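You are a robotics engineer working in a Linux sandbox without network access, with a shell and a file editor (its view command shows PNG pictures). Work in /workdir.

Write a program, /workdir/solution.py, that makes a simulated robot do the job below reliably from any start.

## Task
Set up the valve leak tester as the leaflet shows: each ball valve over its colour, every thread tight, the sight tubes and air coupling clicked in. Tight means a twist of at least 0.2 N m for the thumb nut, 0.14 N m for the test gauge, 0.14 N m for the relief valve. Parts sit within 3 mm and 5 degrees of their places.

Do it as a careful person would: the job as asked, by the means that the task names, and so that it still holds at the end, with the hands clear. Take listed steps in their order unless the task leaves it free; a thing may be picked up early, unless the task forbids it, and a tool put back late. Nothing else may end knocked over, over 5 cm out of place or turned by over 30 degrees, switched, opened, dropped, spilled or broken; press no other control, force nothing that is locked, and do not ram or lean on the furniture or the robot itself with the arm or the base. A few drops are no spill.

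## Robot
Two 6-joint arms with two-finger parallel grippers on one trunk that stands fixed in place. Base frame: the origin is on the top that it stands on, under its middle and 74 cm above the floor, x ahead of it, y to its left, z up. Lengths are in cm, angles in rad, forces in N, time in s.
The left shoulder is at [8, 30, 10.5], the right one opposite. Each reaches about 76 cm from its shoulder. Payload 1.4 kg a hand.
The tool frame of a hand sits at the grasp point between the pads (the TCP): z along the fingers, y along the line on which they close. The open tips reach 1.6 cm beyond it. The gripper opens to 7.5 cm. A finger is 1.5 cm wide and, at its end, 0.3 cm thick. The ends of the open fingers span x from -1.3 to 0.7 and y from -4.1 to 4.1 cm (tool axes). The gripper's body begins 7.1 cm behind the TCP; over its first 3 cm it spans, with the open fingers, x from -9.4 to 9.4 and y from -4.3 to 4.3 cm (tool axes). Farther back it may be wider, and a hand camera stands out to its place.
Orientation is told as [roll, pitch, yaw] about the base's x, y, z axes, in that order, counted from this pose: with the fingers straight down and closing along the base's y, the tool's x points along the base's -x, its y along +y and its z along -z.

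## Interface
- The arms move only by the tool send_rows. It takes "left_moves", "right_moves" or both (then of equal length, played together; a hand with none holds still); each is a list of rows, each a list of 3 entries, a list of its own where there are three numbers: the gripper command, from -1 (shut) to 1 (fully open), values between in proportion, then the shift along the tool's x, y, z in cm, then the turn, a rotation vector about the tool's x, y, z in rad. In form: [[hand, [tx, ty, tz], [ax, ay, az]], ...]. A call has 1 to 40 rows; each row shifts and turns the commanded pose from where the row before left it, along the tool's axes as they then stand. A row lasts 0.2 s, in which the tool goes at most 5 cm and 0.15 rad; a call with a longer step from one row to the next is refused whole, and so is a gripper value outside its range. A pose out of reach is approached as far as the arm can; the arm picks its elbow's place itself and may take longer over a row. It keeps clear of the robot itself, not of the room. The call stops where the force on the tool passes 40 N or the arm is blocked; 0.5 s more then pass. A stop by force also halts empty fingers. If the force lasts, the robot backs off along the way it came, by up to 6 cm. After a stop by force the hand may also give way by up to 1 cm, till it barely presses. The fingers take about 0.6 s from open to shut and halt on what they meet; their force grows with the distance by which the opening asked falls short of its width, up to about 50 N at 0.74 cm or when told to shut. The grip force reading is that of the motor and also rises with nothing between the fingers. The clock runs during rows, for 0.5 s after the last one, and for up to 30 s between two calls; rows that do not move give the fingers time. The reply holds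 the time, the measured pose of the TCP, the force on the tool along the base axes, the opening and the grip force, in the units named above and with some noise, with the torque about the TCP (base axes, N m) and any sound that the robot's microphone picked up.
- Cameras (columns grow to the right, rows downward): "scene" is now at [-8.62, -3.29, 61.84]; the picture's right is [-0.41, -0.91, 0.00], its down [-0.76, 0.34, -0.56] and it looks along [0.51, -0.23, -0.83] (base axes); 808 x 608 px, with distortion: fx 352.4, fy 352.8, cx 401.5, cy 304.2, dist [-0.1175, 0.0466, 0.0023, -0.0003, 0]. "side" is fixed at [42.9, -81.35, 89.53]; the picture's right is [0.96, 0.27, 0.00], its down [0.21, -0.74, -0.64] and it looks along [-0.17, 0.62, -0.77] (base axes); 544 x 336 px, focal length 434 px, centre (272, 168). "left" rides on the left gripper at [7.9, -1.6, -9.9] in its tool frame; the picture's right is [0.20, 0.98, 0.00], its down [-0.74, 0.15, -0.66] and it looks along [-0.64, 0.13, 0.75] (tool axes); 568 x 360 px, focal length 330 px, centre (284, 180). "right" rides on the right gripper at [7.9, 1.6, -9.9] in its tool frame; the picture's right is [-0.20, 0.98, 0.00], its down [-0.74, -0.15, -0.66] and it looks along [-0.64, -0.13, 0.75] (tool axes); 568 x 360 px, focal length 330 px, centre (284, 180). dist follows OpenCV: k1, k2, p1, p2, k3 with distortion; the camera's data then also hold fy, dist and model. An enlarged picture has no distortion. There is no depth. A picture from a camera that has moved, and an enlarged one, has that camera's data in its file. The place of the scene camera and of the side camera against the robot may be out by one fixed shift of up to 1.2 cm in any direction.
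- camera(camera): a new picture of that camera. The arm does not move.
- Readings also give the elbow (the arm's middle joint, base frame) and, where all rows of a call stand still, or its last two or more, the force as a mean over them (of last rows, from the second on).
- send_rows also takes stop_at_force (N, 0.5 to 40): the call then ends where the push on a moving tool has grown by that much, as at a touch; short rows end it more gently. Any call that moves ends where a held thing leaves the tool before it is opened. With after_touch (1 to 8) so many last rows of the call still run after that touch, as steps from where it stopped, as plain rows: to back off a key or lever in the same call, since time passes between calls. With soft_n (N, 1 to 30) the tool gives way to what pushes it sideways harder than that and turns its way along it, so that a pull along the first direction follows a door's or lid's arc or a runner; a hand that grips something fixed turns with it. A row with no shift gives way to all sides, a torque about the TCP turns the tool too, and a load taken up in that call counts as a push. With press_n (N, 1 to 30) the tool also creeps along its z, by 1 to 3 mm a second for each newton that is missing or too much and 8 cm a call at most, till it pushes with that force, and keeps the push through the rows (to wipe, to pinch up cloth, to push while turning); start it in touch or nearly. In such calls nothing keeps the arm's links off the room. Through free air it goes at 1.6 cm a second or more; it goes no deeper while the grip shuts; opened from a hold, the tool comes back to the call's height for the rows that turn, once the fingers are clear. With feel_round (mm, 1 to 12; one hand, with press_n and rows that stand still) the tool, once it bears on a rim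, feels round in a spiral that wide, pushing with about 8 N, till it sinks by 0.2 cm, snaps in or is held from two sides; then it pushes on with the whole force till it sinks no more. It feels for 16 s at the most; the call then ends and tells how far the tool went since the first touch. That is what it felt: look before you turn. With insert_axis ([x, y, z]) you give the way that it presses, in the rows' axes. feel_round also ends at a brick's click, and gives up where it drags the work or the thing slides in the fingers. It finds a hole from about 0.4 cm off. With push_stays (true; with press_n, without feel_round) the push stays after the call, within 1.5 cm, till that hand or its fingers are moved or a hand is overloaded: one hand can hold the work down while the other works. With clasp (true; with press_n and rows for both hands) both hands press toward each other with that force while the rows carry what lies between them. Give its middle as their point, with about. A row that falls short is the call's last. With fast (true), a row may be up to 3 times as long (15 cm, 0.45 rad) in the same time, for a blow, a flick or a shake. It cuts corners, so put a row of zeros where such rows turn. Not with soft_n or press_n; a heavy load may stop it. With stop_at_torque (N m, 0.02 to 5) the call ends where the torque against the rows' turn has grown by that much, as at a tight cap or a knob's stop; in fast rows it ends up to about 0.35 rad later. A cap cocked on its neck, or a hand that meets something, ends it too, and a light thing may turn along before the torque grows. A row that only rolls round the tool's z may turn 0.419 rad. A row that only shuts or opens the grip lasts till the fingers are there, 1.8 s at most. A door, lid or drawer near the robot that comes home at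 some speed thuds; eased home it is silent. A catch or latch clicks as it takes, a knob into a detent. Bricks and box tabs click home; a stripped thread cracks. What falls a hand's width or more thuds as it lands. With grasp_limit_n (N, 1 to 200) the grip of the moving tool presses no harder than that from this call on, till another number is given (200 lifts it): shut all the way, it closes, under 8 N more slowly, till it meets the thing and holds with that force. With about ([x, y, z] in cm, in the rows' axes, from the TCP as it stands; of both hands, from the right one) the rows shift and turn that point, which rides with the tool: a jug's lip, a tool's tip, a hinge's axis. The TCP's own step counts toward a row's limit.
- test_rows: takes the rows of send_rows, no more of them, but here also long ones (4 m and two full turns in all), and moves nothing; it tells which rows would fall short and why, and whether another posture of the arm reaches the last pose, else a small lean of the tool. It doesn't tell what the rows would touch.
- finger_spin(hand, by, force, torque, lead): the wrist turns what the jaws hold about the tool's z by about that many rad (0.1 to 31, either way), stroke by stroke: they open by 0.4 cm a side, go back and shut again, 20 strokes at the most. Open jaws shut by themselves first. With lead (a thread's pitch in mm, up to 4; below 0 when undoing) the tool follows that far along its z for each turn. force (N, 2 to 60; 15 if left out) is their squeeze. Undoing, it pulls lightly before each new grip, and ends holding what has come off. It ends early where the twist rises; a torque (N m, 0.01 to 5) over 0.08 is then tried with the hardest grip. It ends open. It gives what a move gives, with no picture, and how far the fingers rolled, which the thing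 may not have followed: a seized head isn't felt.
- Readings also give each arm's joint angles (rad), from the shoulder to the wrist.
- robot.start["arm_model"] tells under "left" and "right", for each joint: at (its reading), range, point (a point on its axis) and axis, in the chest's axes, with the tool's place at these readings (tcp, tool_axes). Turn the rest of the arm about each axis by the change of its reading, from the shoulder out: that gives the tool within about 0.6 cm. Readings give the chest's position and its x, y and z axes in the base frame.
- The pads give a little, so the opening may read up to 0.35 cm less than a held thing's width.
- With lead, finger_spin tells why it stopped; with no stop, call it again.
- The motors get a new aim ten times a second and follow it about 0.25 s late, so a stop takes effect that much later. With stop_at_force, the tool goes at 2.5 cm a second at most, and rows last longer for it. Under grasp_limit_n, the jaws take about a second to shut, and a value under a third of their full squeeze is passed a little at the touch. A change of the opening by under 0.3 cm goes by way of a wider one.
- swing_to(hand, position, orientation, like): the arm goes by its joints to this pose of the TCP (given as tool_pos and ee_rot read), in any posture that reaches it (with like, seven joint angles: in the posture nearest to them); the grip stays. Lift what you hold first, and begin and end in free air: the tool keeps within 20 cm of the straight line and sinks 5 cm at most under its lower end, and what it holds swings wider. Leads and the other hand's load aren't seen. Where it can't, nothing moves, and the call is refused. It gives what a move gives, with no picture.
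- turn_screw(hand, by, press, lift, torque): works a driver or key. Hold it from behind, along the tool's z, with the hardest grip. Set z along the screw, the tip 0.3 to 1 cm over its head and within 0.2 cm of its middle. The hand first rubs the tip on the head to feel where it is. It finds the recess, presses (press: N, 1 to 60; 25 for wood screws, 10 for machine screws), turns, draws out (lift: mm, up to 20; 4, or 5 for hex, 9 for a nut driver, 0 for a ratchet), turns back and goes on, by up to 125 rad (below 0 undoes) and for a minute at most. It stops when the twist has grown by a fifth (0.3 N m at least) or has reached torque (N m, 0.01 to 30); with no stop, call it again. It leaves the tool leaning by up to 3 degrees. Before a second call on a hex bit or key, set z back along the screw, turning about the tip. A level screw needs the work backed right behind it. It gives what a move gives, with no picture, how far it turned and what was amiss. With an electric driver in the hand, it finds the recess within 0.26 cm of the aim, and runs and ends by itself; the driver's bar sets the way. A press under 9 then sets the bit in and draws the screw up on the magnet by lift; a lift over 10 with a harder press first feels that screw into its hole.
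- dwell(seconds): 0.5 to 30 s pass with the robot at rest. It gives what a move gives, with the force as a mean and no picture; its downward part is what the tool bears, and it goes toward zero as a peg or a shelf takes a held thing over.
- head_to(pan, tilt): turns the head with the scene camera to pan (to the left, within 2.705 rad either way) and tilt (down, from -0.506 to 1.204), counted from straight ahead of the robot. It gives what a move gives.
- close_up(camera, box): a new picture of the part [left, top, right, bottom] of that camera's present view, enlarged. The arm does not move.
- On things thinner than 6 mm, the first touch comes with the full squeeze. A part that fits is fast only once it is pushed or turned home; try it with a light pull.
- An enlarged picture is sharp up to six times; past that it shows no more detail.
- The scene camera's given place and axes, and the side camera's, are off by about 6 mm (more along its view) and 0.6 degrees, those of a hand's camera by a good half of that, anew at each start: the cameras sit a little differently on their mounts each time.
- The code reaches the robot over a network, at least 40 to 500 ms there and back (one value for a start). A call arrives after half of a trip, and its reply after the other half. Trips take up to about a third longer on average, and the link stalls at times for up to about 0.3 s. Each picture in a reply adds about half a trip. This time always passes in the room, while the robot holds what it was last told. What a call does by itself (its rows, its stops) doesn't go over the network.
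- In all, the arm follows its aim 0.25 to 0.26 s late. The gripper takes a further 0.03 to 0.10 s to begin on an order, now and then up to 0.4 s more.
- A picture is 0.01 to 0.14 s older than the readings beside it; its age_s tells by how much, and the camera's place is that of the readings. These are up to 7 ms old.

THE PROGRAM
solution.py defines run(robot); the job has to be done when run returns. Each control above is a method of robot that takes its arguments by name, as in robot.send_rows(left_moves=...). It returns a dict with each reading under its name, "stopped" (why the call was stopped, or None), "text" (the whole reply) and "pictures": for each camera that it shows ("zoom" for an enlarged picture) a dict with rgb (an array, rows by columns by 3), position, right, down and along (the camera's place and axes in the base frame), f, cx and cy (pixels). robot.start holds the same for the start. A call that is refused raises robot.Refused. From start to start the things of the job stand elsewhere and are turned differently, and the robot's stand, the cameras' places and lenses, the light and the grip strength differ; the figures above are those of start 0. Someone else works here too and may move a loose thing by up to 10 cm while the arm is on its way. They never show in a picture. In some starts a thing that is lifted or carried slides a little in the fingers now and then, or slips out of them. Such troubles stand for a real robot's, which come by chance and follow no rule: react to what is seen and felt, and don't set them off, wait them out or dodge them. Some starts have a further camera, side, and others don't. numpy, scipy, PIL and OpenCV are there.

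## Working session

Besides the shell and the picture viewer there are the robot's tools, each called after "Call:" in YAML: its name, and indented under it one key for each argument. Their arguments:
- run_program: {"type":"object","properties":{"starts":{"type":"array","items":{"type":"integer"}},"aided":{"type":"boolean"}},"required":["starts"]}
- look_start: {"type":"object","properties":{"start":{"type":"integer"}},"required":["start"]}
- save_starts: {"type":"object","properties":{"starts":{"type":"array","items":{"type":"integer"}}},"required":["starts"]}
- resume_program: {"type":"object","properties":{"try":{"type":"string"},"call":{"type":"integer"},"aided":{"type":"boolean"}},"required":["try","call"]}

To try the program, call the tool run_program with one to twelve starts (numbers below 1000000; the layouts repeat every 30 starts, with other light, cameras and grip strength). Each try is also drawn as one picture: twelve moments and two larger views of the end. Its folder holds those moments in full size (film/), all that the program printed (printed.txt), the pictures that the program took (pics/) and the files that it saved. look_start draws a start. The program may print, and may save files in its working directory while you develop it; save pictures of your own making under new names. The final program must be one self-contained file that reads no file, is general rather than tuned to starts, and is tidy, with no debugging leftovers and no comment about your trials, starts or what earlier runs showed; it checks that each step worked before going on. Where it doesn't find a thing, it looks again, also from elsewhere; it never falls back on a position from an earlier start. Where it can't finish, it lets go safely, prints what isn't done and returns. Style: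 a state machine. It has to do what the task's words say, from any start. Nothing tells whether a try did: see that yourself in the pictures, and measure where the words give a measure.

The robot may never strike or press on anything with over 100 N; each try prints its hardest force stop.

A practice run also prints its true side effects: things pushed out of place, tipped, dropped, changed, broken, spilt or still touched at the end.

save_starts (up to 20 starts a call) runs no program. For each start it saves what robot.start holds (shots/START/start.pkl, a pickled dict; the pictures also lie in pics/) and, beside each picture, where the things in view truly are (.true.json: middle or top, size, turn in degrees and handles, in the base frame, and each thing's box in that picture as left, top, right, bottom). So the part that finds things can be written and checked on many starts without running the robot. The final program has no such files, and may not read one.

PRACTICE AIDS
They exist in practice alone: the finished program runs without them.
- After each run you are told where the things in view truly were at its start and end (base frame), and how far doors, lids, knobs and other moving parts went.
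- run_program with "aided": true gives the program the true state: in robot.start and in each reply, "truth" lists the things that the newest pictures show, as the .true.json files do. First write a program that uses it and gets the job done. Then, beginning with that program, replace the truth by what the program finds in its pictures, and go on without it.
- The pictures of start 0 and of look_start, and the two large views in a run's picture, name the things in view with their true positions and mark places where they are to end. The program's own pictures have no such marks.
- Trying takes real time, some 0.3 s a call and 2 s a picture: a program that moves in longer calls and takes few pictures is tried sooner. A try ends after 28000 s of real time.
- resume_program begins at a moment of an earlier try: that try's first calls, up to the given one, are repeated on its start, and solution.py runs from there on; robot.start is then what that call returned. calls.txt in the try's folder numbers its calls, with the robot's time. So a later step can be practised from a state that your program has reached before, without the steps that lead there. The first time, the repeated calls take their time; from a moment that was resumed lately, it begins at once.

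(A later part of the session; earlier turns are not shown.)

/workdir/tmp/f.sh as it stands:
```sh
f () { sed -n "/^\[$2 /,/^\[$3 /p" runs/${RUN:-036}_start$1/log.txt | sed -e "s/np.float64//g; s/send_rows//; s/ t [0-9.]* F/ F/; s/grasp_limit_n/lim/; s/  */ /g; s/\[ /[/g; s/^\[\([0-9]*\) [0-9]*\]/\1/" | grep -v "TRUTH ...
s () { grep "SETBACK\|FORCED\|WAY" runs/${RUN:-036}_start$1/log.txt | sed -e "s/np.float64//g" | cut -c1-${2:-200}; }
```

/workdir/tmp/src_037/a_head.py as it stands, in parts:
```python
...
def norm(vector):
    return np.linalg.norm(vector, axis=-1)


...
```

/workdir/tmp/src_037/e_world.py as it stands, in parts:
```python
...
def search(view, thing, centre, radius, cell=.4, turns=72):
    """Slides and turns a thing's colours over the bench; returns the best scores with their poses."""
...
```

Call:
run_program:
  starts: [122,129,132,133,134,135,136,137,138,139,140,141]
  aided: true

```text
start 122: the program ran to its end; ended at 1391 s after 694 calls; force stops 0; side effects: none; picture: runs/038_start122/film.png
truly, at the start (base frame, cm): ball valve middle [25.4, 60.1, 2.3], turned -175.0 degrees; ball valve middle [29.5, 65.1, 2.3], turned -175.0 degrees; ball valve middle [30.4, 56.0, 2.3], turned -175.0 degrees; ball valve middle [25.0, 64.7, 2.3], turned -175.0 degrees; ball valve middle [30.0, 60.6, 2.3], turned -175.0 degrees; ball valve middle [25.8, 55.5, 2.3], turned -175.0 degrees; clamp plate middle [41.6, 34.9, 1.8], turned -100.0 degrees; thumb nut middle [36.5, 60.8, 0.8], turned -161.0 degrees; sight tube middle [14.7, 14.3, 3.8], turned -159.0 degrees; sight tube middle [16.3, 10.1, 3.8], turned -159.0 degrees; sight tube middle [18.0, 5.8, 3.8], turned -159.0 degrees; sight tube middle [18.9, 16.0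, 3.8], turned -159.0 degrees; sight tube middle [20.6, 11.7, 3.8], turned -159.0 degrees; sight tube middle [22.3, 7.5, 3.8], turned -159.0 degrees; test gauge middle [40.8, 7.7, 2.6], turned -58.0 degrees; relief valve middle [38.2, 11.9, 2.7], turned -58.0 degrees
truly, at the end (base frame, cm): ball valve middle [25.7, 43.0, 2.8], turned 162.0 degrees; ball valve middle [25.7, 25.0, 2.8], turned -165.0 degrees; ball valve middle [25.7, 35.8, 2.8], turned 155.0 degrees; ball valve middle [25.7, 32.2, 2.8], turned 139.0 degrees; ball valve middle [25.7, 28.6, 2.8], turned 128.0 degrees; ball valve middle [25.7, 39.4, 2.8], turned 157.0 degrees; clamp plate middle [25.8, 34.0, 3.7], turned -90.0 degrees; thumb nut middle [25.7, 20.2, 5.0], turned -12.0 degrees; thumb nut middle [25.7, 47.8, 5.1], turned -45.0 degrees; sight tube middle [25.8, 39.4, 6.5], turned -142.0 degrees; sight tube middle [25.8, 32.2, 6.5], turned -138.0 degrees; sight tube middle [25.8, 25.0, 6.4], turned -138.0 degrees; sight tube middle [25.8, 43.0, 6.5], turned -78.0 degrees; sight tube middle [25.8, 35.8, 6.5], turned -140.0 degrees; sight tube middle [25.8, 28.6, 6.5], turned -147.0 degrees; test gauge middle [32.1, 41.8, 3.8], turned -1.0 degrees
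Setback: the arm was stopped on its way.
The leak tester is set up.

start 129: the program ran to its end; ended at 1394 s after 728 calls; force stops 0; side effects: none; picture: runs/038_start129/film.png
truly, at the start (base frame, cm): ball valve middle [23.7, 60.1, 2.3], turned -174.0 degrees; ball valve middle [27.8, 65.1, 2.3], turned -174.0 degrees; ball valve middle [28.7, 56.0, 2.3], turned -174.0 degrees; ball valve middle [23.2, 64.7, 2.3], turned -174.0 degrees; ball valve middle [28.3, 60.5, 2.3], turned -174.0 degrees; ball valve middle [24.1, 55.5, 2.3], turned -174.0 degrees; clamp plate middle [43.1, 31.4, 1.8], turned -80.0 degrees; thumb nut middle [45.8, 53.5, 0.8], turned 151.0 degrees; thumb nut middle [38.2, 58.9, 0.8], turned 164.0 degrees; sight tube middle [15.1, 9.6, 3.8], turned -167.0 degrees; sight tube middle [16.1, 5.1, 3.8], turned -167.0 degrees; sight tube middle [17.1, 0.6, 3.8], turned -167.0 degrees; sight tube middle [19.6, 10.6, 3.8], turned -167.0 degrees; sight tube middle [20.6, 6.1, 3.8], turned -167.0 degrees; sight tube middle [21.6, 1.6, 3.8], turned -167.0 degrees; test gauge middle [44.3, 5.6, 2.6], turned -90.0 degrees
truly, at the end (base frame, cm): ball valve middle [25.7, 43.0, 2.8], turned 169.0 degrees; ball valve middle [25.7, 39.4, 2.8], turned 151.0 degrees; ball valve middle [25.7, 35.8, 2.8], turned 152.0 degrees; ball valve middle [25.7, 32.2, 2.8], turned 118.0 degrees; ball valve middle [25.7, 28.6, 2.8], turned 127.0 degrees; ball valve middle [25.7, 25.0, 2.8], turned 116.0 degrees; clamp plate middle [25.8, 34.0, 3.7], turned -90.0 degrees; thumb nut middle [25.7, 20.2, 5.0], turned -34.0 degrees; thumb nut middle [25.7, 47.8, 5.1], turned -56.0 degrees; sight tube middle [25.8, 39.4, 6.5],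 turned -144.0 degrees; sight tube middle [25.8, 32.2, 6.5], turned -143.0 degrees; sight tube middle [25.8, 25.0, 6.4], turned -140.0 degrees; sight tube middle [25.8, 43.0, 6.5], turned -79.0 degrees; sight tube middle [25.8, 35.8, 6.5], turned -152.0 degrees; sight tube middle [25.8, 28.6, 6.5], turned -150.0 degrees; test gauge middle [32.1, 41.8, 3.8], turned 27.0 degrees
Setback: something is in the way.
The leak tester is set up.

start 132: the program ran to its end; ended at 1291 s after 647 calls; force stops 0; side effects: none; picture: runs/038_start132/film.png
truly, at the start (base frame, cm): ball valve middle [17.2, 60.3, 2.3], turned 164.0 degrees; ball valve middle [22.9, 63.5, 2.3], turned 164.0 degrees; ball valve middle [20.4, 54.6, 2.3], turned 164.0 degrees; ball valve middle [18.5, 64.8, 2.3], turned 164.0 degrees; ball valve middle [21.7, 59.1, 2.3], turned 164.0 degrees; ball valve middle [16.0, 55.9, 2.3], turned 164.0 degrees; clamp plate middle [43.5, 35.8, 1.8], turned -80.0 degrees; thumb nut middle [30.9, 56.2, 0.8], turned -169.0 degrees; thumb nut middle [40.1, 59.9, 0.8], turned 159.0 degrees; sight tube middle [22.1, 9.8, 3.8], turned -171.0 degrees; sight tube middle [22.8, 5.3, 3.8], turned -171.0 degrees; sight tube middle [23.6, 0.8, 3.8], turned -171.0 degrees; sight tube middle [26.6, 10.6, 3.8], turned -171.0 degrees; sight tube middle [27.4, 6.1, 3.8], turned -171.0 degrees; sight tube middle [28.1, 1.5, 3.8], turned -171.0 degrees; test gauge middle [42.5, 7.4, 2.6], turned -59.0 degrees
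truly, at the end (base frame, cm): ball valve middle [25.7, 28.6, 2.8], turned 100.0 degrees; ball valve middle [25.7, 25.0, 2.8], turned 99.0 degrees; ball valve middle [25.7, 32.2, 2.8], turned 110.0 degrees; ball valve middle [25.7, 35.8, 2.8], turned 98.0 degrees; ball valve middle [25.7, 43.0, 2.8], turned 134.0 degrees; ball valve middle [25.7, 39.4, 2.8], turned 112.0 degrees; clamp plate middle [25.8, 34.0, 3.7], turned -90.0 degrees; thumb nut middle [25.7, 47.8, 5.1], turned -81.0 degrees; thumb nut middle [25.7, 20.2, 5.0], turned 126.0 degrees; sight tube middle [25.8, 39.4, 6.5], turned -154.0 degrees; sight tube middle [25.8, 32.2, 6.5], turned -149.0 degrees; sight tube middle [25.8, 25.0, 6.4], turned -156.0 degrees; sight tube middle [25.8, 43.0, 6.5], turned -74.0 degrees; sight tube middle [25.8, 35.8, 6.5], turned -156.0 degrees; sight tube middle [25.8, 28.6, 6.5], turned -163.0 degrees; test gauge middle [32.1, 41.8, 3.8], turned 47.0 degrees
The leak tester is set up.

start 133: the program ran to its end; ended at 1536 s after 661 calls; force stops 0; side effects: none; picture: runs/038_start133/film.png
truly, at the start (base frame, cm): ball valve middle [10.6, 55.9, 2.3], turned 165.0 degrees; ball valve middle [16.3, 59.1, 2.3], turned 165.0 degrees; ball valve middle [13.9, 50.3, 2.3], turned 165.0 degrees; ball valve middle [11.9, 60.4, 2.3], turned 165.0 degrees; ball valve middle [15.1, 54.7, 2.3], turned 165.0 degrees; ball valve middle [9.4, 51.5, 2.3], turned 165.0 degrees; clamp plate middle [41.7, 31.8, 1.8], turned -96.0 degrees; thumb nut middle [42.8, 59.8, 0.8], turned -150.0 degrees; thumb nut middle [33.8, 54.0, 0.8], turned -170.0 degrees; sight tube middle [14.9, 16.3, 3.8], turned 153.0 degrees; sight tube middle [12.8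, 12.2, 3.8], turned 153.0 degrees; sight tube middle [10.6, 8.1, 3.8], turned 153.0 degrees; sight tube middle [19.0, 14.2, 3.8], turned 153.0 degrees; sight tube middle [16.8, 10.1, 3.8], turned 153.0 degrees; sight tube middle [14.7, 6.0, 3.8], turned 153.0 degrees; test gauge middle [29.9, 6.1, 2.6], turned -78.0 degrees
truly, at the end (base frame, cm): ball valve middle [25.7, 28.6, 2.8], turned 80.0 degrees; ball valve middle [25.7, 25.0, 2.8], turned 90.0 degrees; ball valve middle [25.7, 32.2, 2.8], turned 102.0 degrees; ball valve middle [25.7, 35.8, 2.8], turned 101.0 degrees; ball valve middle [25.7, 43.0, 2.8], turned 128.0 degrees; ball valve middle [25.7, 39.4, 2.8], turned 108.0 degrees; clamp plate middle [25.8, 34.0, 3.7], turned -90.0 degrees; thumb nut middle [25.7, 20.2, 5.0], turned -46.0 degrees; thumb nut middle [25.7, 47.8, 5.1], turned -33.0 degrees; sight tube middle [25.8, 43.0, 6.5], turned -128.0 degrees; sight tube middle [25.8, 35.8, 6.5], turned 157.0 degrees; sight tube middle [25.7, 25.0, 6.4], turned -173.0 degrees; sight tube middle [25.8, 39.4, 6.5], turned 158.0 degrees; sight tube middle [25.8, 32.2, 6.5], turned 170.0 degrees; sight tube middle [25.8, 28.6, 6.4], turned -171.0 degrees; test gauge middle [32.1, 41.8, 3.8], turned -9.0 degrees
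The leak tester is set up.

start 134: the program ran to its end; ended at 1556 s after 675 calls; force stops 0; side effects: none; picture: runs/038_start134/film.png
truly, at the start (base frame, cm): ball valve middle [12.4, 54.1, 2.3], turned 160.0 degrees; ball valve middle [18.3, 56.9, 2.3], turned 160.0 degrees; ball valve middle [15.1, 48.2, 2.3], turned 160.0 degrees; ball valve middle [14.0, 58.5, 2.3], turned 160.0 degrees; ball valve middle [16.7, 52.6, 2.3], turned 160.0 degrees; ball valve middle [10.8, 49.8, 2.3], turned 160.0 degrees; clamp plate middle [44.3, 34.3, 1.8], turned -94.0 degrees; thumb nut middle [22.9, 67.1, 0.8], turned 162.0 degrees; thumb nut middle [28.6, 61.1, 0.8], turned 163.0 degrees; sight tube middle [19.6, 13.5, 3.8], turned 154.0 degrees; sight tube middle [17.6, 9.4, 3.8], turned 154.0 degrees; sight tube middle [15.7, 5.2, 3.8], turned 154.0 degrees; sight tube middle [23.8, 11.5, 3.8], turned 154.0 degrees; sight tube middle [21.8, 7.4, 3.8], turned 154.0 degrees; sight tube middle [19.8, 3.2, 3.8], turned 154.0 degrees; test gauge middle [39.4, 7.3, 2.6], turned -98.0 degrees
truly, at the end (base frame, cm): ball valve middle [25.7, 28.6, 2.8], turned 78.0 degrees; ball valve middle [25.7, 39.4, 2.8], turned 119.0 degrees; ball valve middle [25.7, 32.2, 2.8], turned 102.0 degrees; ball valve middle [25.7, 35.8, 2.8], turned 101.0 degrees; ball valve middle [25.7, 43.0, 2.8], turned 128.0 degrees; ball valve middle [25.7, 25.0, 2.8], turned 76.0 degrees; clamp plate middle [25.7, 34.0, 3.7], turned -90.0 degrees; thumb nut middle [25.7, 20.2, 5.0], turned 13.0 degrees; thumb nut middle [25.7, 47.8, 5.1], turned -26.0 degrees; sight tube middle [25.8, 43.0, 6.5], turned -131.0 degrees; sight tube middle [25.7, 35.8, 6.5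], turned 152.0 degrees; sight tube middle [25.7, 28.6, 6.5], turned -171.0 degrees; sight tube middle [25.7, 39.4, 6.5], turned -76.0 degrees; sight tube middle [25.7, 32.2, 6.5], turned 153.0 degrees; sight tube middle [25.7, 25.0, 6.4], turned 173.0 degrees; test gauge middle [32.1, 41.8, 3.8], turned -21.0 degrees
The leak tester is set up.

start 135: the program ran to its end; ended at 1575 s after 863 calls; force stops 0; side effects: none; picture: runs/038_start135/film.png
truly, at the start (base frame, cm): ball valve middle [10.7, 64.4, 2.3], turned 174.0 degrees; ball valve middle [15.7, 68.5, 2.3], turned 174.0 degrees; ball valve middle [14.8, 59.4, 2.3], turned 174.0 degrees; ball valve middle [11.1, 69.0, 2.3], turned 174.0 degrees; ball valve middle [15.3, 63.9, 2.3], turned 174.0 degrees; ball valve middle [10.3, 59.8, 2.3], turned 174.0 degrees; clamp plate middle [32.2, 35.9, 1.8], turned -80.0 degrees; thumb nut middle [30.6, 61.4, 0.8], turned 165.0 degrees; thumb nut middle [25.2, 55.3, 0.8], turned -173.0 degrees; sight tube middle [15.5, 10.1, 3.8], turned 158.0 degrees; sight tube middle [13.8, 5.8, 3.8], turned 158.0 degrees; sight tube middle [12.1, 1.6, 3.8], turned 158.0 degrees; sight tube middle [19.8, 8.4, 3.8], turned 158.0 degrees; sight tube middle [18.0, 4.1, 3.8], turned 158.0 degrees; sight tube middle [16.3, -0.1, 3.8], turned 158.0 degrees; test gauge middle [31.3, 11.7, 2.6], turned -75.0 degrees
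truly, at the end (base frame, cm): ball valve middle [15.7, 28.6, 2.8], turned -165.0 degrees; ball valve middle [15.7, 25.0, 2.8], turned -169.0 degrees; ball valve middle [15.7, 35.8, 2.8], turned 172.0 degrees; ball valve middle [15.7, 32.2, 2.8], turned -145.0 degrees; ball valve middle [15.7, 43.0, 2.8], turned 163.0 degrees; ball valve middle [15.7, 39.4, 2.8], turned 156.0 degrees; clamp plate middle [15.7, 34.0, 3.7], turned -90.0 degrees; thumb nut middle [15.7, 20.2, 5.0], turned 27.0 degrees; thumb nut middle [15.7, 47.8, 5.1], turned -32.0 degrees; sight tube middle [15.8, 43.0, 6.5], turned -106.0 degrees; sight tube middle [15.7, 35.8, 6.5], turned -90.0 degrees; sight tube middle [15.7, 28.6, 6.5], turned 177.0 degrees; sight tube middle [15.8, 39.4, 6.5], turned -50.0 degrees; sight tube middle [15.7, 32.2, 6.5], turned 176.0 degrees; sight tube middle [15.7, 25.0, 6.4], turned 153.0 degrees; test gauge middle [22.1, 41.8, 3.8], turned -3.0 degrees
The leak tester is set up.

start 136: the program ran to its end; ended at 1383 s after 729 calls; force stops 0; side effects: none; picture: runs/038_start136/film.png
truly, at the start (base frame, cm): ball valve middle [13.5, 62.6, 2.3], turned 144.0 degrees; ball valve middle [19.9, 63.6, 2.3], turned 144.0 degrees; ball valve middle [14.5, 56.1, 2.3], turned 144.0 degrees; ball valve middle [16.2, 66.3, 2.3], turned 144.0 degrees; ball valve middle [17.2, 59.8, 2.3], turned 144.0 degrees; ball valve middle [10.8, 58.8, 2.3], turned 144.0 degrees; clamp plate middle [42.5, 42.2, 1.8], turned -92.0 degrees; thumb nut middle [28.2, 58.0, 0.8], turned -143.0 degrees; thumb nut middle [36.2, 55.9, 0.8], turned -166.0 degrees; sight tube middle [15.3, 14.6, 3.8], turned 172.0 degrees; sight tube middle [14.7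, 10.0, 3.8], turned 172.0 degrees; sight tube middle [14.1, 5.4, 3.8], turned 172.0 degrees; sight tube middle [19.8, 13.9, 3.8], turned 172.0 degrees; sight tube middle [19.2, 9.4, 3.8], turned 172.0 degrees; sight tube middle [18.6, 4.8, 3.8], turned 172.0 degrees; test gauge middle [39.4, 7.4, 2.6], turned -53.0 degrees
truly, at the end (base frame, cm): ball valve middle [25.7, 28.6, 2.8], turned 62.0 degrees; ball valve middle [25.7, 25.0, 2.8], turned 80.0 degrees; ball valve middle [25.7, 32.2, 2.8], turned 66.0 degrees; ball valve middle [25.7, 35.8, 2.8], turned 85.0 degrees; ball valve middle [25.7, 43.0, 2.8], turned 97.0 degrees; ball valve middle [25.7, 39.4, 2.8], turned 87.0 degrees; clamp plate middle [25.8, 34.0, 3.7], turned -90.0 degrees; thumb nut middle [25.7, 47.8, 5.1], turned 30.0 degrees; thumb nut middle [25.7, 20.2, 5.0], turned 55.0 degrees; sight tube middle [25.8, 39.4, 6.5], turned 166.0 degrees; sight tube middle [25.8, 32.2, 6.5], turned -156.0 degrees; sight tube middle [25.7, 25.0, 6.4], turned -161.0 degrees; sight tube middle [25.8, 43.0, 6.5], turned -116.0 degrees; sight tube middle [25.8, 35.8, 6.5], turned -144.0 degrees; sight tube middle [25.7, 28.6, 6.5], turned -169.0 degrees; test gauge middle [32.1, 41.8, 3.8], turned 5.0 degrees
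The leak tester is set up.

start 137: the program ran to its end; ended at 1490 s after 712 calls; force stops 0; side effects: none; picture: runs/038_start137/film.png
truly, at the start (base frame, cm): ball valve middle [12.9, 62.3, 2.3], turned 166.0 degrees; ball valve middle [18.5, 65.7, 2.3], turned 166.0 degrees; ball valve middle [16.3, 56.7, 2.3], turned 166.0 degrees; ball valve middle [14.0, 66.8, 2.3], turned 166.0 degrees; ball valve middle [17.4, 61.2, 2.3], turned 166.0 degrees; ball valve middle [11.8, 57.8, 2.3], turned 166.0 degrees; clamp plate middle [41.2, 32.7, 1.8], turned -90.0 degrees; thumb nut middle [26.4, 63.7, 0.8], turned 154.0 degrees; thumb nut middle [38.6, 54.5, 0.8], turned 145.0 degrees; sight tube middle [19.6, 10.7, 3.8], turned 153.0 degrees; sight tube middle [17.5, 6.6, 3.8], turned 153.0 degrees; sight tube middle [15.4, 2.5, 3.8], turned 153.0 degrees; sight tube middle [23.7, 8.6, 3.8], turned 153.0 degrees; sight tube middle [21.6, 4.5, 3.8], turned 153.0 degrees; sight tube middle [19.5, 0.4, 3.8], turned 153.0 degrees; test gauge middle [33.1, 8.2, 2.6], turned -98.0 degrees
truly, at the end (base frame, cm): ball valve middle [25.7, 28.6, 2.8], turned 85.0 degrees; ball valve middle [25.7, 25.0, 2.8], turned 82.0 degrees; ball valve middle [25.7, 35.8, 2.8], turned 115.0 degrees; ball valve middle [25.7, 32.2, 2.8], turned 94.0 degrees; ball valve middle [25.7, 43.0, 2.8], turned 130.0 degrees; ball valve middle [25.7, 39.4, 2.8], turned 104.0 degrees; clamp plate middle [25.7, 34.0, 3.7], turned -90.0 degrees; thumb nut middle [25.7, 20.2, 5.0], turned 1.0 degrees; thumb nut middle [25.7, 47.8, 5.1], turned -51.0 degrees; sight tube middle [25.8, 43.0, 6.5], turned -129.0 degrees; sight tube middle [25.7, 35.8, 6.5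], turned 164.0 degrees; sight tube middle [25.7, 28.6, 6.5], turned -170.0 degrees; sight tube middle [25.8, 39.4, 6.5], turned -72.0 degrees; sight tube middle [25.7, 32.2, 6.5], turned 168.0 degrees; sight tube middle [25.7, 25.0, 6.4], turned 175.0 degrees; test gauge middle [32.1, 41.8, 3.8], turned -12.0 degrees
The leak tester is set up.

start 138: the program ran to its end; ended at 1517 s after 678 calls; force stops 0; side effects: none; picture: runs/038_start138/film.png
truly, at the start (base frame, cm): ball valve middle [16.5, 62.2, 2.3], turned 163.0 degrees; ball valve middle [22.3, 65.3, 2.3], turned 163.0 degrees; ball valve middle [19.6, 56.5, 2.3], turned 163.0 degrees; ball valve middle [17.9, 66.6, 2.3], turned 163.0 degrees; ball valve middle [21.0, 60.9, 2.3], turned 163.0 degrees; ball valve middle [15.2, 57.8, 2.3], turned 163.0 degrees; clamp plate middle [44.1, 36.7, 1.8], turned -92.0 degrees; thumb nut middle [44.4, 59.7, 0.8], turned 152.0 degrees; thumb nut middle [34.2, 56.2, 0.8], turned -163.0 degrees; sight tube middle [24.0, 12.7, 3.8], turned 171.0 degrees; sight tube middle [23.3, 8.2, 3.8], turned 171.0 degrees; sight tube middle [22.6, 3.7, 3.8], turned 171.0 degrees; sight tube middle [28.6, 12.0, 3.8], turned 171.0 degrees; sight tube middle [27.8, 7.5, 3.8], turned 171.0 degrees; sight tube middle [27.1, 2.9, 3.8], turned 171.0 degrees; test gauge middle [39.5, 6.2, 2.6], turned -92.0 degrees
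truly, at the end (base frame, cm): ball valve middle [25.7, 28.6, 2.8], turned 77.0 degrees; ball valve middle [25.7, 39.4, 2.8], turned 124.0 degrees; ball valve middle [25.7, 35.8, 2.8], turned 117.0 degrees; ball valve middle [25.7, 32.2, 2.8], turned 87.0 degrees; ball valve middle [25.7, 43.0, 2.8], turned 133.0 degrees; ball valve middle [25.7, 25.0, 2.8], turned 75.0 degrees; clamp plate middle [25.8, 34.0, 3.7], turned -90.0 degrees; thumb nut middle [25.7, 20.2, 5.0], turned -66.0 degrees; thumb nut middle [25.7, 47.8, 5.1], turned -53.0 degrees; sight tube middle [25.8, 43.0, 6.5], turned -131.0 degrees; sight tube middle [25.8, 35.8, 6.5], turned 158.0 degrees; sight tube middle [25.8, 28.6, 6.5], turned -167.0 degrees; sight tube middle [25.8, 39.4, 6.5], turned 165.0 degrees; sight tube middle [25.8, 32.2, 6.5], turned 163.0 degrees; sight tube middle [25.8, 25.0, 6.4], turned 180.0 degrees; test gauge middle [32.1, 41.8, 3.8], turned -22.0 degrees
The leak tester is set up.

start 139: the program ran to its end; ended at 1859 s after 798 calls; force stops 0; side effects: none; picture: runs/038_start139/film.png
truly, at the start (base frame, cm): ball valve middle [4.8, 52.3, 2.3], turned 166.0 degrees; ball valve middle [10.4, 55.6, 2.3], turned 166.0 degrees; ball valve middle [8.1, 46.7, 2.3], turned 166.0 degrees; ball valve middle [5.9, 56.8, 2.3], turned 166.0 degrees; ball valve middle [9.2, 51.2, 2.3], turned 166.0 degrees; ball valve middle [3.6, 47.8, 2.3], turned 166.0 degrees; clamp plate middle [34.5, 37.0, 1.8], turned -88.0 degrees; thumb nut middle [28.1, 61.2, 0.8], turned 165.0 degrees; thumb nut middle [34.8, 56.1, 0.8], turned 150.0 degrees; sight tube middle [11.0, 8.9, 3.8], turned -165.0 degrees; sight tube middle [12.2, 4.5, 3.8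], turned -165.0 degrees; sight tube middle [13.4, 0.0, 3.8], turned -165.0 degrees; sight tube middle [15.4, 10.1, 3.8], turned -165.0 degrees; sight tube middle [16.6, 5.7, 3.8], turned -165.0 degrees; sight tube middle [17.8, 1.2, 3.8], turned -165.0 degrees; test gauge middle [28.0, 9.5, 2.6], turned -121.0 degrees
truly, at the end (base frame, cm): ball valve middle [15.7, 28.6, 2.8], turned 105.0 degrees; ball valve middle [15.7, 25.0, 2.8], turned 99.0 degrees; ball valve middle [15.7, 35.8, 2.8], turned 151.0 degrees; ball valve middle [15.7, 32.2, 2.8], turned 26.0 degrees; ball valve middle [15.7, 43.0, 2.8], turned 168.0 degrees; ball valve middle [15.7, 39.4, 2.8], turned 141.0 degrees; clamp plate middle [15.8, 34.0, 3.7], turned -90.0 degrees; thumb nut middle [15.7, 47.8, 5.1], turned -40.0 degrees; thumb nut middle [15.7, 20.2, 5.0], turned 1.0 degrees; sight tube middle [15.8, 39.4, 6.5], turned -124.0 degrees; sight tube middle [15.8, 32.2, 6.5], turned -126.0 degrees; sight tube middle [15.8, 25.0, 6.4], turned -167.0 degrees; sight tube middle [15.8, 43.0, 6.5], turned -47.0 degrees; sight tube middle [15.8, 35.8, 6.5], turned 2.0 degrees; sight tube middle [15.8, 28.6, 6.5], turned -154.0 degrees; test gauge middle [22.1, 41.8, 3.8], turned -11.0 degrees
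The leak tester is set up.

start 140: the program ran to its end; ended at 1413 s after 715 calls; force stops 0; side effects: none; picture: runs/038_start140/film.png
truly, at the start (base frame, cm): ball valve middle [16.5, 63.1, 2.3], turned -176.0 degrees; ball valve middle [20.8, 68.1, 2.3], turned -176.0 degrees; ball valve middle [21.4, 58.9, 2.3], turned -176.0 degrees; ball valve middle [16.2, 67.7, 2.3], turned -176.0 degrees; ball valve middle [21.1, 63.5, 2.3], turned -176.0 degrees; ball valve middle [16.8, 58.6, 2.3], turned -176.0 degrees; clamp plate middle [42.9, 41.8, 1.8], turned -85.0 degrees; thumb nut middle [37.6, 62.7, 0.8], turned 167.0 degrees; thumb nut middle [32.2, 61.1, 0.8], turned -172.0 degrees; sight tube middle [13.3, 16.9, 3.8], turned -150.0 degrees; sight tube middle [15.6, 13.0, 3.8], turned -150.0 degrees; sight tube middle [17.9, 9.0, 3.8], turned -150.0 degrees; sight tube middle [17.3, 19.2, 3.8], turned -150.0 degrees; sight tube middle [19.6, 15.2, 3.8], turned -150.0 degrees; sight tube middle [21.9, 11.2, 3.8], turned -150.0 degrees; test gauge middle [41.6, 13.2, 2.6], turned -79.0 degrees
truly, at the end (base frame, cm): ball valve middle [25.7, 28.6, 2.8], turned 98.0 degrees; ball valve middle [25.7, 25.0, 2.8], turned 112.0 degrees; ball valve middle [25.7, 35.8, 2.8], turned 139.0 degrees; ball valve middle [25.7, 32.2, 2.8], turned 116.0 degrees; ball valve middle [25.7, 43.0, 2.8], turned 153.0 degrees; ball valve middle [25.7, 39.4, 2.8], turned 150.0 degrees; clamp plate middle [25.8, 34.0, 3.7], turned -90.0 degrees; thumb nut middle [25.7, 20.2, 5.0], turned 59.0 degrees; thumb nut middle [25.7, 47.8, 5.0], turned 167.0 degrees; sight tube middle [25.8, 35.8, 6.4], turned -154.0 degrees; sight tube middle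 [25.8, 28.6, 6.4], turned -134.0 degrees; sight tube middle [25.8, 25.0, 6.4], turned -124.0 degrees; sight tube middle [25.8, 43.0, 6.4], turned -113.0 degrees; sight tube middle [25.8, 39.4, 6.4], turned -147.0 degrees; sight tube middle [25.8, 32.2, 6.4], turned -143.0 degrees; test gauge middle [32.1, 41.8, 3.8], turned -20.0 degrees
The leak tester is set up.

start 141: the program ran to its end; ended at 1427 s after 770 calls; force stops 0; side effects: none; picture: runs/038_start141/film.png
truly, at the start (base frame, cm): ball valve middle [11.1, 66.3, 2.3], turned 155.0 degrees; ball valve middle [17.2, 68.5, 2.3], turned 155.0 degrees; ball valve middle [13.3, 60.2, 2.3], turned 155.0 degrees; ball valve middle [13.1, 70.5, 2.3], turned 155.0 degrees; ball valve middle [15.2, 64.3, 2.3], turned 155.0 degrees; ball valve middle [9.1, 62.2, 2.3], turned 155.0 degrees; clamp plate middle [39.0, 38.8, 1.8], turned -82.0 degrees; thumb nut middle [23.4, 70.8, 0.8], turned -174.0 degrees; thumb nut middle [42.0, 57.8, 0.8], turned 149.0 degrees; sight tube middle [12.5, 17.2, 3.8], turned -149.0 degrees; sight tube middle [14.8, 13.3, 3.8], turned -149.0 degrees; sight tube middle [17.2, 9.3, 3.8], turned -149.0 degrees; sight tube middle [16.4, 19.6, 3.8], turned -149.0 degrees; sight tube middle [18.8, 15.6, 3.8], turned -149.0 degrees; sight tube middle [21.2, 11.7, 3.8], turned -149.0 degrees; test gauge middle [34.7, 9.2, 2.6], turned -82.0 degrees
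truly, at the end (base frame, cm): ball valve middle [20.7, 33.6, 2.8], turned 104.0 degrees; ball valve middle [20.7, 30.0, 2.8], turned 52.0 degrees; ball valve middle [20.7, 40.8, 2.8], turned 104.0 degrees; ball valve middle [20.7, 37.2, 2.8], turned 42.0 degrees; ball valve middle [20.7, 48.0, 2.8], turned 140.0 degrees; ball valve middle [20.7, 44.4, 2.8], turned 105.0 degrees; clamp plate middle [20.8, 39.0, 3.7], turned -90.0 degrees; thumb nut middle [20.7, 52.8, 5.0], turned 51.0 degrees; thumb nut middle [20.7, 25.2, 5.0], turned -94.0 degrees; sight tube middle [20.8, 44.4, 6.4], turned -150.0 degrees; sight tube middle [20.8, 37.2, 6.4], turned -131.0 degrees; sight tube middle [20.8, 30.0, 6.4], turned -128.0 degrees; sight tube middle [20.8, 48.0, 6.4], turned -94.0 degrees; sight tube middle [20.8, 40.8, 6.4], turned -143.0 degrees; sight tube middle [20.8, 33.6, 6.4], turned -134.0 degrees; test gauge middle [27.1, 46.8, 3.8], turned -8.0 degrees
The leak tester is set up.
```

```bash
cd /workdir; export RUN=038; . tmp/f.sh; for d in runs/038_start*; do n=${d##*start}; echo "== $n: $(s $n 150 | tr '\n' '|') look_for: $(grep -c 'STATE look_for' $d/log.txt) click_again: $(grep -c 'STATE click_again' $d/log.txt) aligns: $(grep -c 'STATE align' $d/log.txt) verify: $(grep -c 'STATE verify' $d/log.txt)"; done; ls runs/038_start129/ck*; c=$(grep SETBACK runs/038_start129/log.txt | head -1 | sed 's/^\[\([0-9]*\).*/\1/'); f 129 $((c-6)) $((c+10)) 200
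```

```text
== 122: [228 453] SETBACK Setback('the arm was stopped on its way') ['pick_up:2018', 'rise:1893', 'go:1142']|[241 478] WAY lean 2.840 at [43.  56.9  0.5] grip 0.000 2.750 tool tilt -2.385 cost 0.009 rest False 3s| look_for: 0 click_again: 0 aligns: 19 verify: 0
== 129: [483 962] SETBACK Setback('something is in the way') ['pick_up:2008', 'settle:1168']| look_for: 0 click_again: 0 aligns: 23 verify: 0
== 132:  look_for: 0 click_again: 0 aligns: 19 verify: 0
== 133:  look_for: 0 click_again: 0 aligns: 19 verify: 0
== 134:  look_for: 0 click_again: 0 aligns: 21 verify: 0
== 135:  look_for: 0 click_again: 0 aligns: 19 verify: 0
== 136:  look_for: 0 click_again: 0 aligns: 21 verify: 0
== 137:  look_for: 0 click_again: 0 aligns: 22 verify: 0
== 138:  look_for: 0 click_again: 0 aligns: 18 verify: 0
== 139:  look_for: 0 click_again: 0 aligns: 18 verify: 0
== 140:  look_for: 0 click_again: 0 aligns: 21 verify: 0
== 141:  look_for: 0 click_again: 0 aligns: 22 verify: 0
runs/038_start129/ck_138_place.pkl
runs/038_start129/ck_166_place.pkl
runs/038_start129/ck_26_place.pkl
runs/038_start129/ck_390_place.pkl
runs/038_start129/ck_473_place.pkl
runs/038_start129/ck_483_recover.pkl
runs/038_start129/ck_558_place.pkl
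477 fit 117 fitting tray 3 0.820 rate [0.82 1. 184. ] moved [-0.1 0.1 0.01] 0.1s
477 STATE pick_up relief valve
478 swing_to F [0.9, -0.6, -0.8] M [0.0, -0.02, 0.04] o 3.980 0.000
479 6 F [2.9, -3.5, 3.2] M [0.07, -0.16, -0.03] o 3.970 0.200
479 miss [0.33 -0.26 0.69] deg [-0.7 -1.5 -0.3] lag [10 1 16 -1 7 -6] at [44.7 10.3 7.8]
480 8 F [0.6, -1.4, 9.9] M [0.0, -0.73, -0.04] o 3.970 0.000
480 miss [0.46 -0.47 2.47] deg [-1.8 -2.9 -0.1] lag [10 35 39 -24 -7 5] at [44.8 10.1 7.3]
481 fit 118 fitting tray 3 0.820 rate [0.82 0.97 185. ] moved [0.03 0.11 -0.17] 0.1s
482 swing_to F [3.2, -3.1, 6.1] M [0.0, -0.45, -0.05] o 3.970 0.000
483 9 F [-7.7, 2.0, 8.0] M [-0.09, -0.85, -0.06] o 3.970 0.100
483 miss [0.5 -0.55 2.43] deg [-1.9 -3.2 -0.2] lag [12 68 28 -12 -7 -9] at [44.9 10.1 7.1]
483 SETBACK Setback('something is in the way') ['pick_up:2008', 'settle:1168']
483 STATE recover relief valve
484 dwell {'seconds': 1} F [-7.3, 2.5, 7.9] M [-0.02, -0.78, -0.02] o 3.970 0.200
485 swing_to F [-6.7, 2.6, 1.8] M [-0.02, -0.24, 0.01] o 3.980 0.000
486 6 F [-6.1, 2.8, -1.0] M [0.0, -0.04, 0.01] o 3.980 0.000
486 miss [0.08 0.05 -0.25] deg [0. 0.4 0.1] lag [4 7 -4 3 -7 -8] at [45. 10.2 9.9]
486 STATE place relief valve
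487 13 F [4.6, -2.1, 1.1] M [-0.04, 0.06, 0.05] o 3.980 0.100
487 miss [-0.03 -0.05 -0.16] deg [0.2 0. -0. ] lag [-4 -15 6 -4 5 -11] at [44.5 10.6 7.1]
488 fit 119 fitting tray 3 0.810 rate [0.81 1. 139. ] moved [-0.09 -0.06 0.09] 0.1s
488 STATE pick_up relief valve
489 7 F [1.3, -0.2, 1.9] M [0.0, 0.0, 0.03] o 3.980 0.100
489 miss [-0. 0.06 -0.09] deg [-0.3 0.4 0. ] lag [3 10 10 -8 -2 -4] at [44.4 10.6 4.7]
490 fit 120 fitting tray 3 0.790 rate [0.79 1. 142. ] moved [0.07 0.17 -0.04] 0.1s
491 1 {'lim': 30.0} F [-1.5, 0.1, 1.2] M [0.04, -0.02, 0.03] o 2.490 30.300
492 6 F [-1.1, 0.9, -2.9] M [0.0, -0.03, 0.03] o 2.490 30.800
492 miss [0.01 0.07 -0.11] deg [-0. 0.1 0.1] lag [1 -13 -13 9 -3 -4] at [44.4 10.7 6.4]
493 fit 121 relief valve 1 0.780 rate [0.73 1. 79. ] moved [0. 0. 0.] 0.1s
```

```bash
cd /workdir; export RUN=038; . tmp/f.sh; f 122 24 34 200; python3 - <<'E'
import glob,re,ast,numpy as np,collections
# largest force and grip openings by state and part
big=[]; opens=collections.defaultdict(list); twists=collections.defaultdict(list)
for f in sorted(glob.glob('/workdir/runs/038_start*/log.txt')+glob.glob('/workdir/runs/031_start*/log.txt')):
    st=None; last=None
    for l in open(f):
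        m=re.search(r'STATE (\w+) (.*)',l)
        if m:
            if st and st[0]=='tighten' and last is not None: twists[st[1].strip()].append(last)
            st=(m[1],m[2]); last=None
        m=re.search(r' F (\[.*?\]) M (\[.*?\]) o ([\d.]+) ([\d.]+)',l)
        if m and st:
            F=np.array(ast.literal_eval(m[1])); M=ast.literal_eval(m[2])
            if st[0]=='tighten' and float(m[4])>20: last=M[2]
            if st[0] not in('click','tighten','let_go') and np.linalg.norm(F)>13: big.append((round(float(np.linalg.norm(F)),1),f[14:26],l[:6],st,F.tolist()))
            if st[0]=='pick_up' and 'grasp_limit' in l: opens[re.sub(r' \d','',st[1])].append(float(m[3]))
for b in sorted(big,reverse=True)[:25]: print(b)
for k,v in opens.items(): print(k,len(v),np.percentile(v,[0,2,50,98,100]).round(2))
for k,v in twists.items(): print('twist',k,len(v),np.percentile(v,[0,50,100]).round(2))
E
```

```text
24 search 15 nut [(0.93, [36.0, 60.8]), (0.43, [33.6, 60.2])] 0.0s
24 fit 16 nut 1 0.830 rate [0.83 1. 58. ] moved [0.12 0.33 -0.22] 0.1s
25 STATE read_colours 
25 STATE place ball valve 1
26 11 F [-0.7, 0.3, 1.8] M [-0.04, 0.0, -0.01] o 2.690 0.100
26 miss [0.04 -0.03 -0.12] deg [0.1 0.1 0.2] lag [-2 13 1 0 5 3] at [25.3 60.1 6.4]
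27 fit 18 valve tray 7 0.800 rate [0.8 0.99 375. ] moved [-0.05 0.15 0.2 ] 0.4s
27 STATE pick_up ball valve 1
28 6 F [-0.6, 0.4, 1.2] M [-0.07, -0.04, 0.02] o 2.690 0.100
28 miss [-0.12 0.08 -0.08] deg [0.2 -0.1 -0.4] lag [0 15 0 0 5 -1] at [25.2 60.3 4.7]
29 fit 19 valve tray 7 0.790 rate [0.79 1. 359. ] moved [-0.11 0.08 0. ] 0.2s
30 1 {'lim': 30.0} F [1.4, 0.7, 3.0] M [-0.03, 0.01, -0.01] o 1.170 25.500
31 7 F [0.6, -0.8, -1.9] M [0.02, -0.04, 0.03] o 1.170 26.500
31 miss [-0. 0.01 -0.17] deg [0. -0. 0.] lag [0 -14 -18 14 4 -3] at [25.1 60.3 6.9]
32 fit 20 valve 1 0.820 rate [0.76 0.92 54. ] moved [0. 0. 0.] 0.0s
32 fit 20 valve 1 0.810 rate [0.76 0.92 54. ] moved [0. 0. 0.] 0.1s
32 fit 20 valve 1 0.820 rate [0.82 0.94 53. ] moved [-0.01 0. -0.04] 0.0s
32 fit 20 manifold 1 0.000 rate [0. 1. 0.] moved [0. 0. 0.] 0.0s
32 STATE carry ball valve 1
33 17 F [0.4, 0.1, 1.2] M [0.0, 0.03, -0.03] o 1.170 26.900
33 miss [0.02 -0.03 -0.02] deg [0. -0.3 -0.6] lag [-3 13 0 0 -2 -2] at [25.7 42.9 7.9]
34 fit 21 valve 1 0.790 rate [0.79 0.93 53. ] moved [0. 0. 0.] 0.1s
ball valve 145 [1.15 1.16 1.18 1.19 2.55]
clamp plate 24 [4.37 4.37 4.38 4.4  4.4 ]
thumb nut 49 [2.62 2.63 2.67 2.71 2.72]
gauge 24 [4.07 4.07 4.09 4.11 4.11]
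relief valve 24 [2.46 2.47 2.5  2.52 2.52]
air coupling 24 [1.66 1.66 1.68 1.72 1.72]
sight tube 148 [1.87 1.88 1.92 1.96 1.97]
twist thumb nut 2 24 [0.45 0.48 0.55]
twist thumb nut 1 24 [0.45 0.48 0.83]
twist gauge 24 [0.33 0.64 0.9 ]
twist relief valve 24 [0.36 0.5  0.75]
```

```bash
cd /workdir && ls && wc -l src/*.py && cat build.py && grep -n "awkwardness" -n src/*.py
```

```text
base0.py
base1.py
build.py
cal1.py
cal2.py
col0.py
dev.py
dev_fit.py
dev_fit2.py
dev_models.py
drop.py
drop2.py
exp1.py
exp2.py
exp3.py
exp4.py
exp5.py
exp6.py
exp_drop.py
exp_self.py
exp_spin.py
fin1.py
fin2.py
full.py
geo1.py
geo2.py
ins.py
kin0.py
lag0.py
lag1.py
lg.sh
misses.py
mock.py
mock2.py
mont.py
off.py
par.sh
pics
runs
seats.py
seg.sh
shots
sig.py
slides.py
solution.py
src
start0
t1.py
t10.py
t11.py
t12.py
t13.py
t14.py
t15.py
t16.py
t17.py
t18.py
t19.py
t2.py
t20.py
t21.py
t22.py
t23.py
t24.py
t25.py
t26.py
t27.py
t28.py
t29.py
t3.py
t30.py
t31.py
t32.py
t33.py
t34.py
t4.py
t5.py
t6.py
t7.py
t8.py
t9.py
t_col.py
t_find.py
t_self.py
t_self2.py
tmp
truth.py
vis0.py
   164 src/a_head.py
   124 src/b_shape.py
   145 src/c_models.py
   135 src/d_view.py
   372 src/e_world.py
   240 src/f_arm.py
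   528 src/g_job.py
   602 src/h_job.py
  2310 total
import glob,sys
parts=sorted(glob.glob('/workdir/src/[a-y]_*.py'))
code=''.join(open(p).read() for p in parts)
if __name__=='__main__':
    extra=''.join('\n\n'+open(f).read() for f in sys.argv[1:])
    open('/workdir/solution.py','w').write(code+extra); print(len((code+extra).splitlines()),'lines')
src/g_job.py:351:    def awkwardness(self, pose, opening, room):
src/g_job.py:380:                cost += self.awkwardness(stance @ grip.pose, grip.opening, room) + self.ill_luck(stance @ grip.pose)
src/g_job.py:382:                risen = self.awkwardness(shifted(stance @ grip.pose, rise * UP), grip.opening, room)
src/g_job.py:434:        costs = np.array([self.awkwardness(self.round_part(part, yaw), grip_on(part).opening, room) for yaw in yaws])
src/g_job.py:461:                cost += 3 * self.awkwardness(pose, width, room) + self.ill_luck(pose)
src/h_job.py:87:        return [pose for pose in poses if self.planner.awkwardness(pose, self.arm.width, room) < 4]
```

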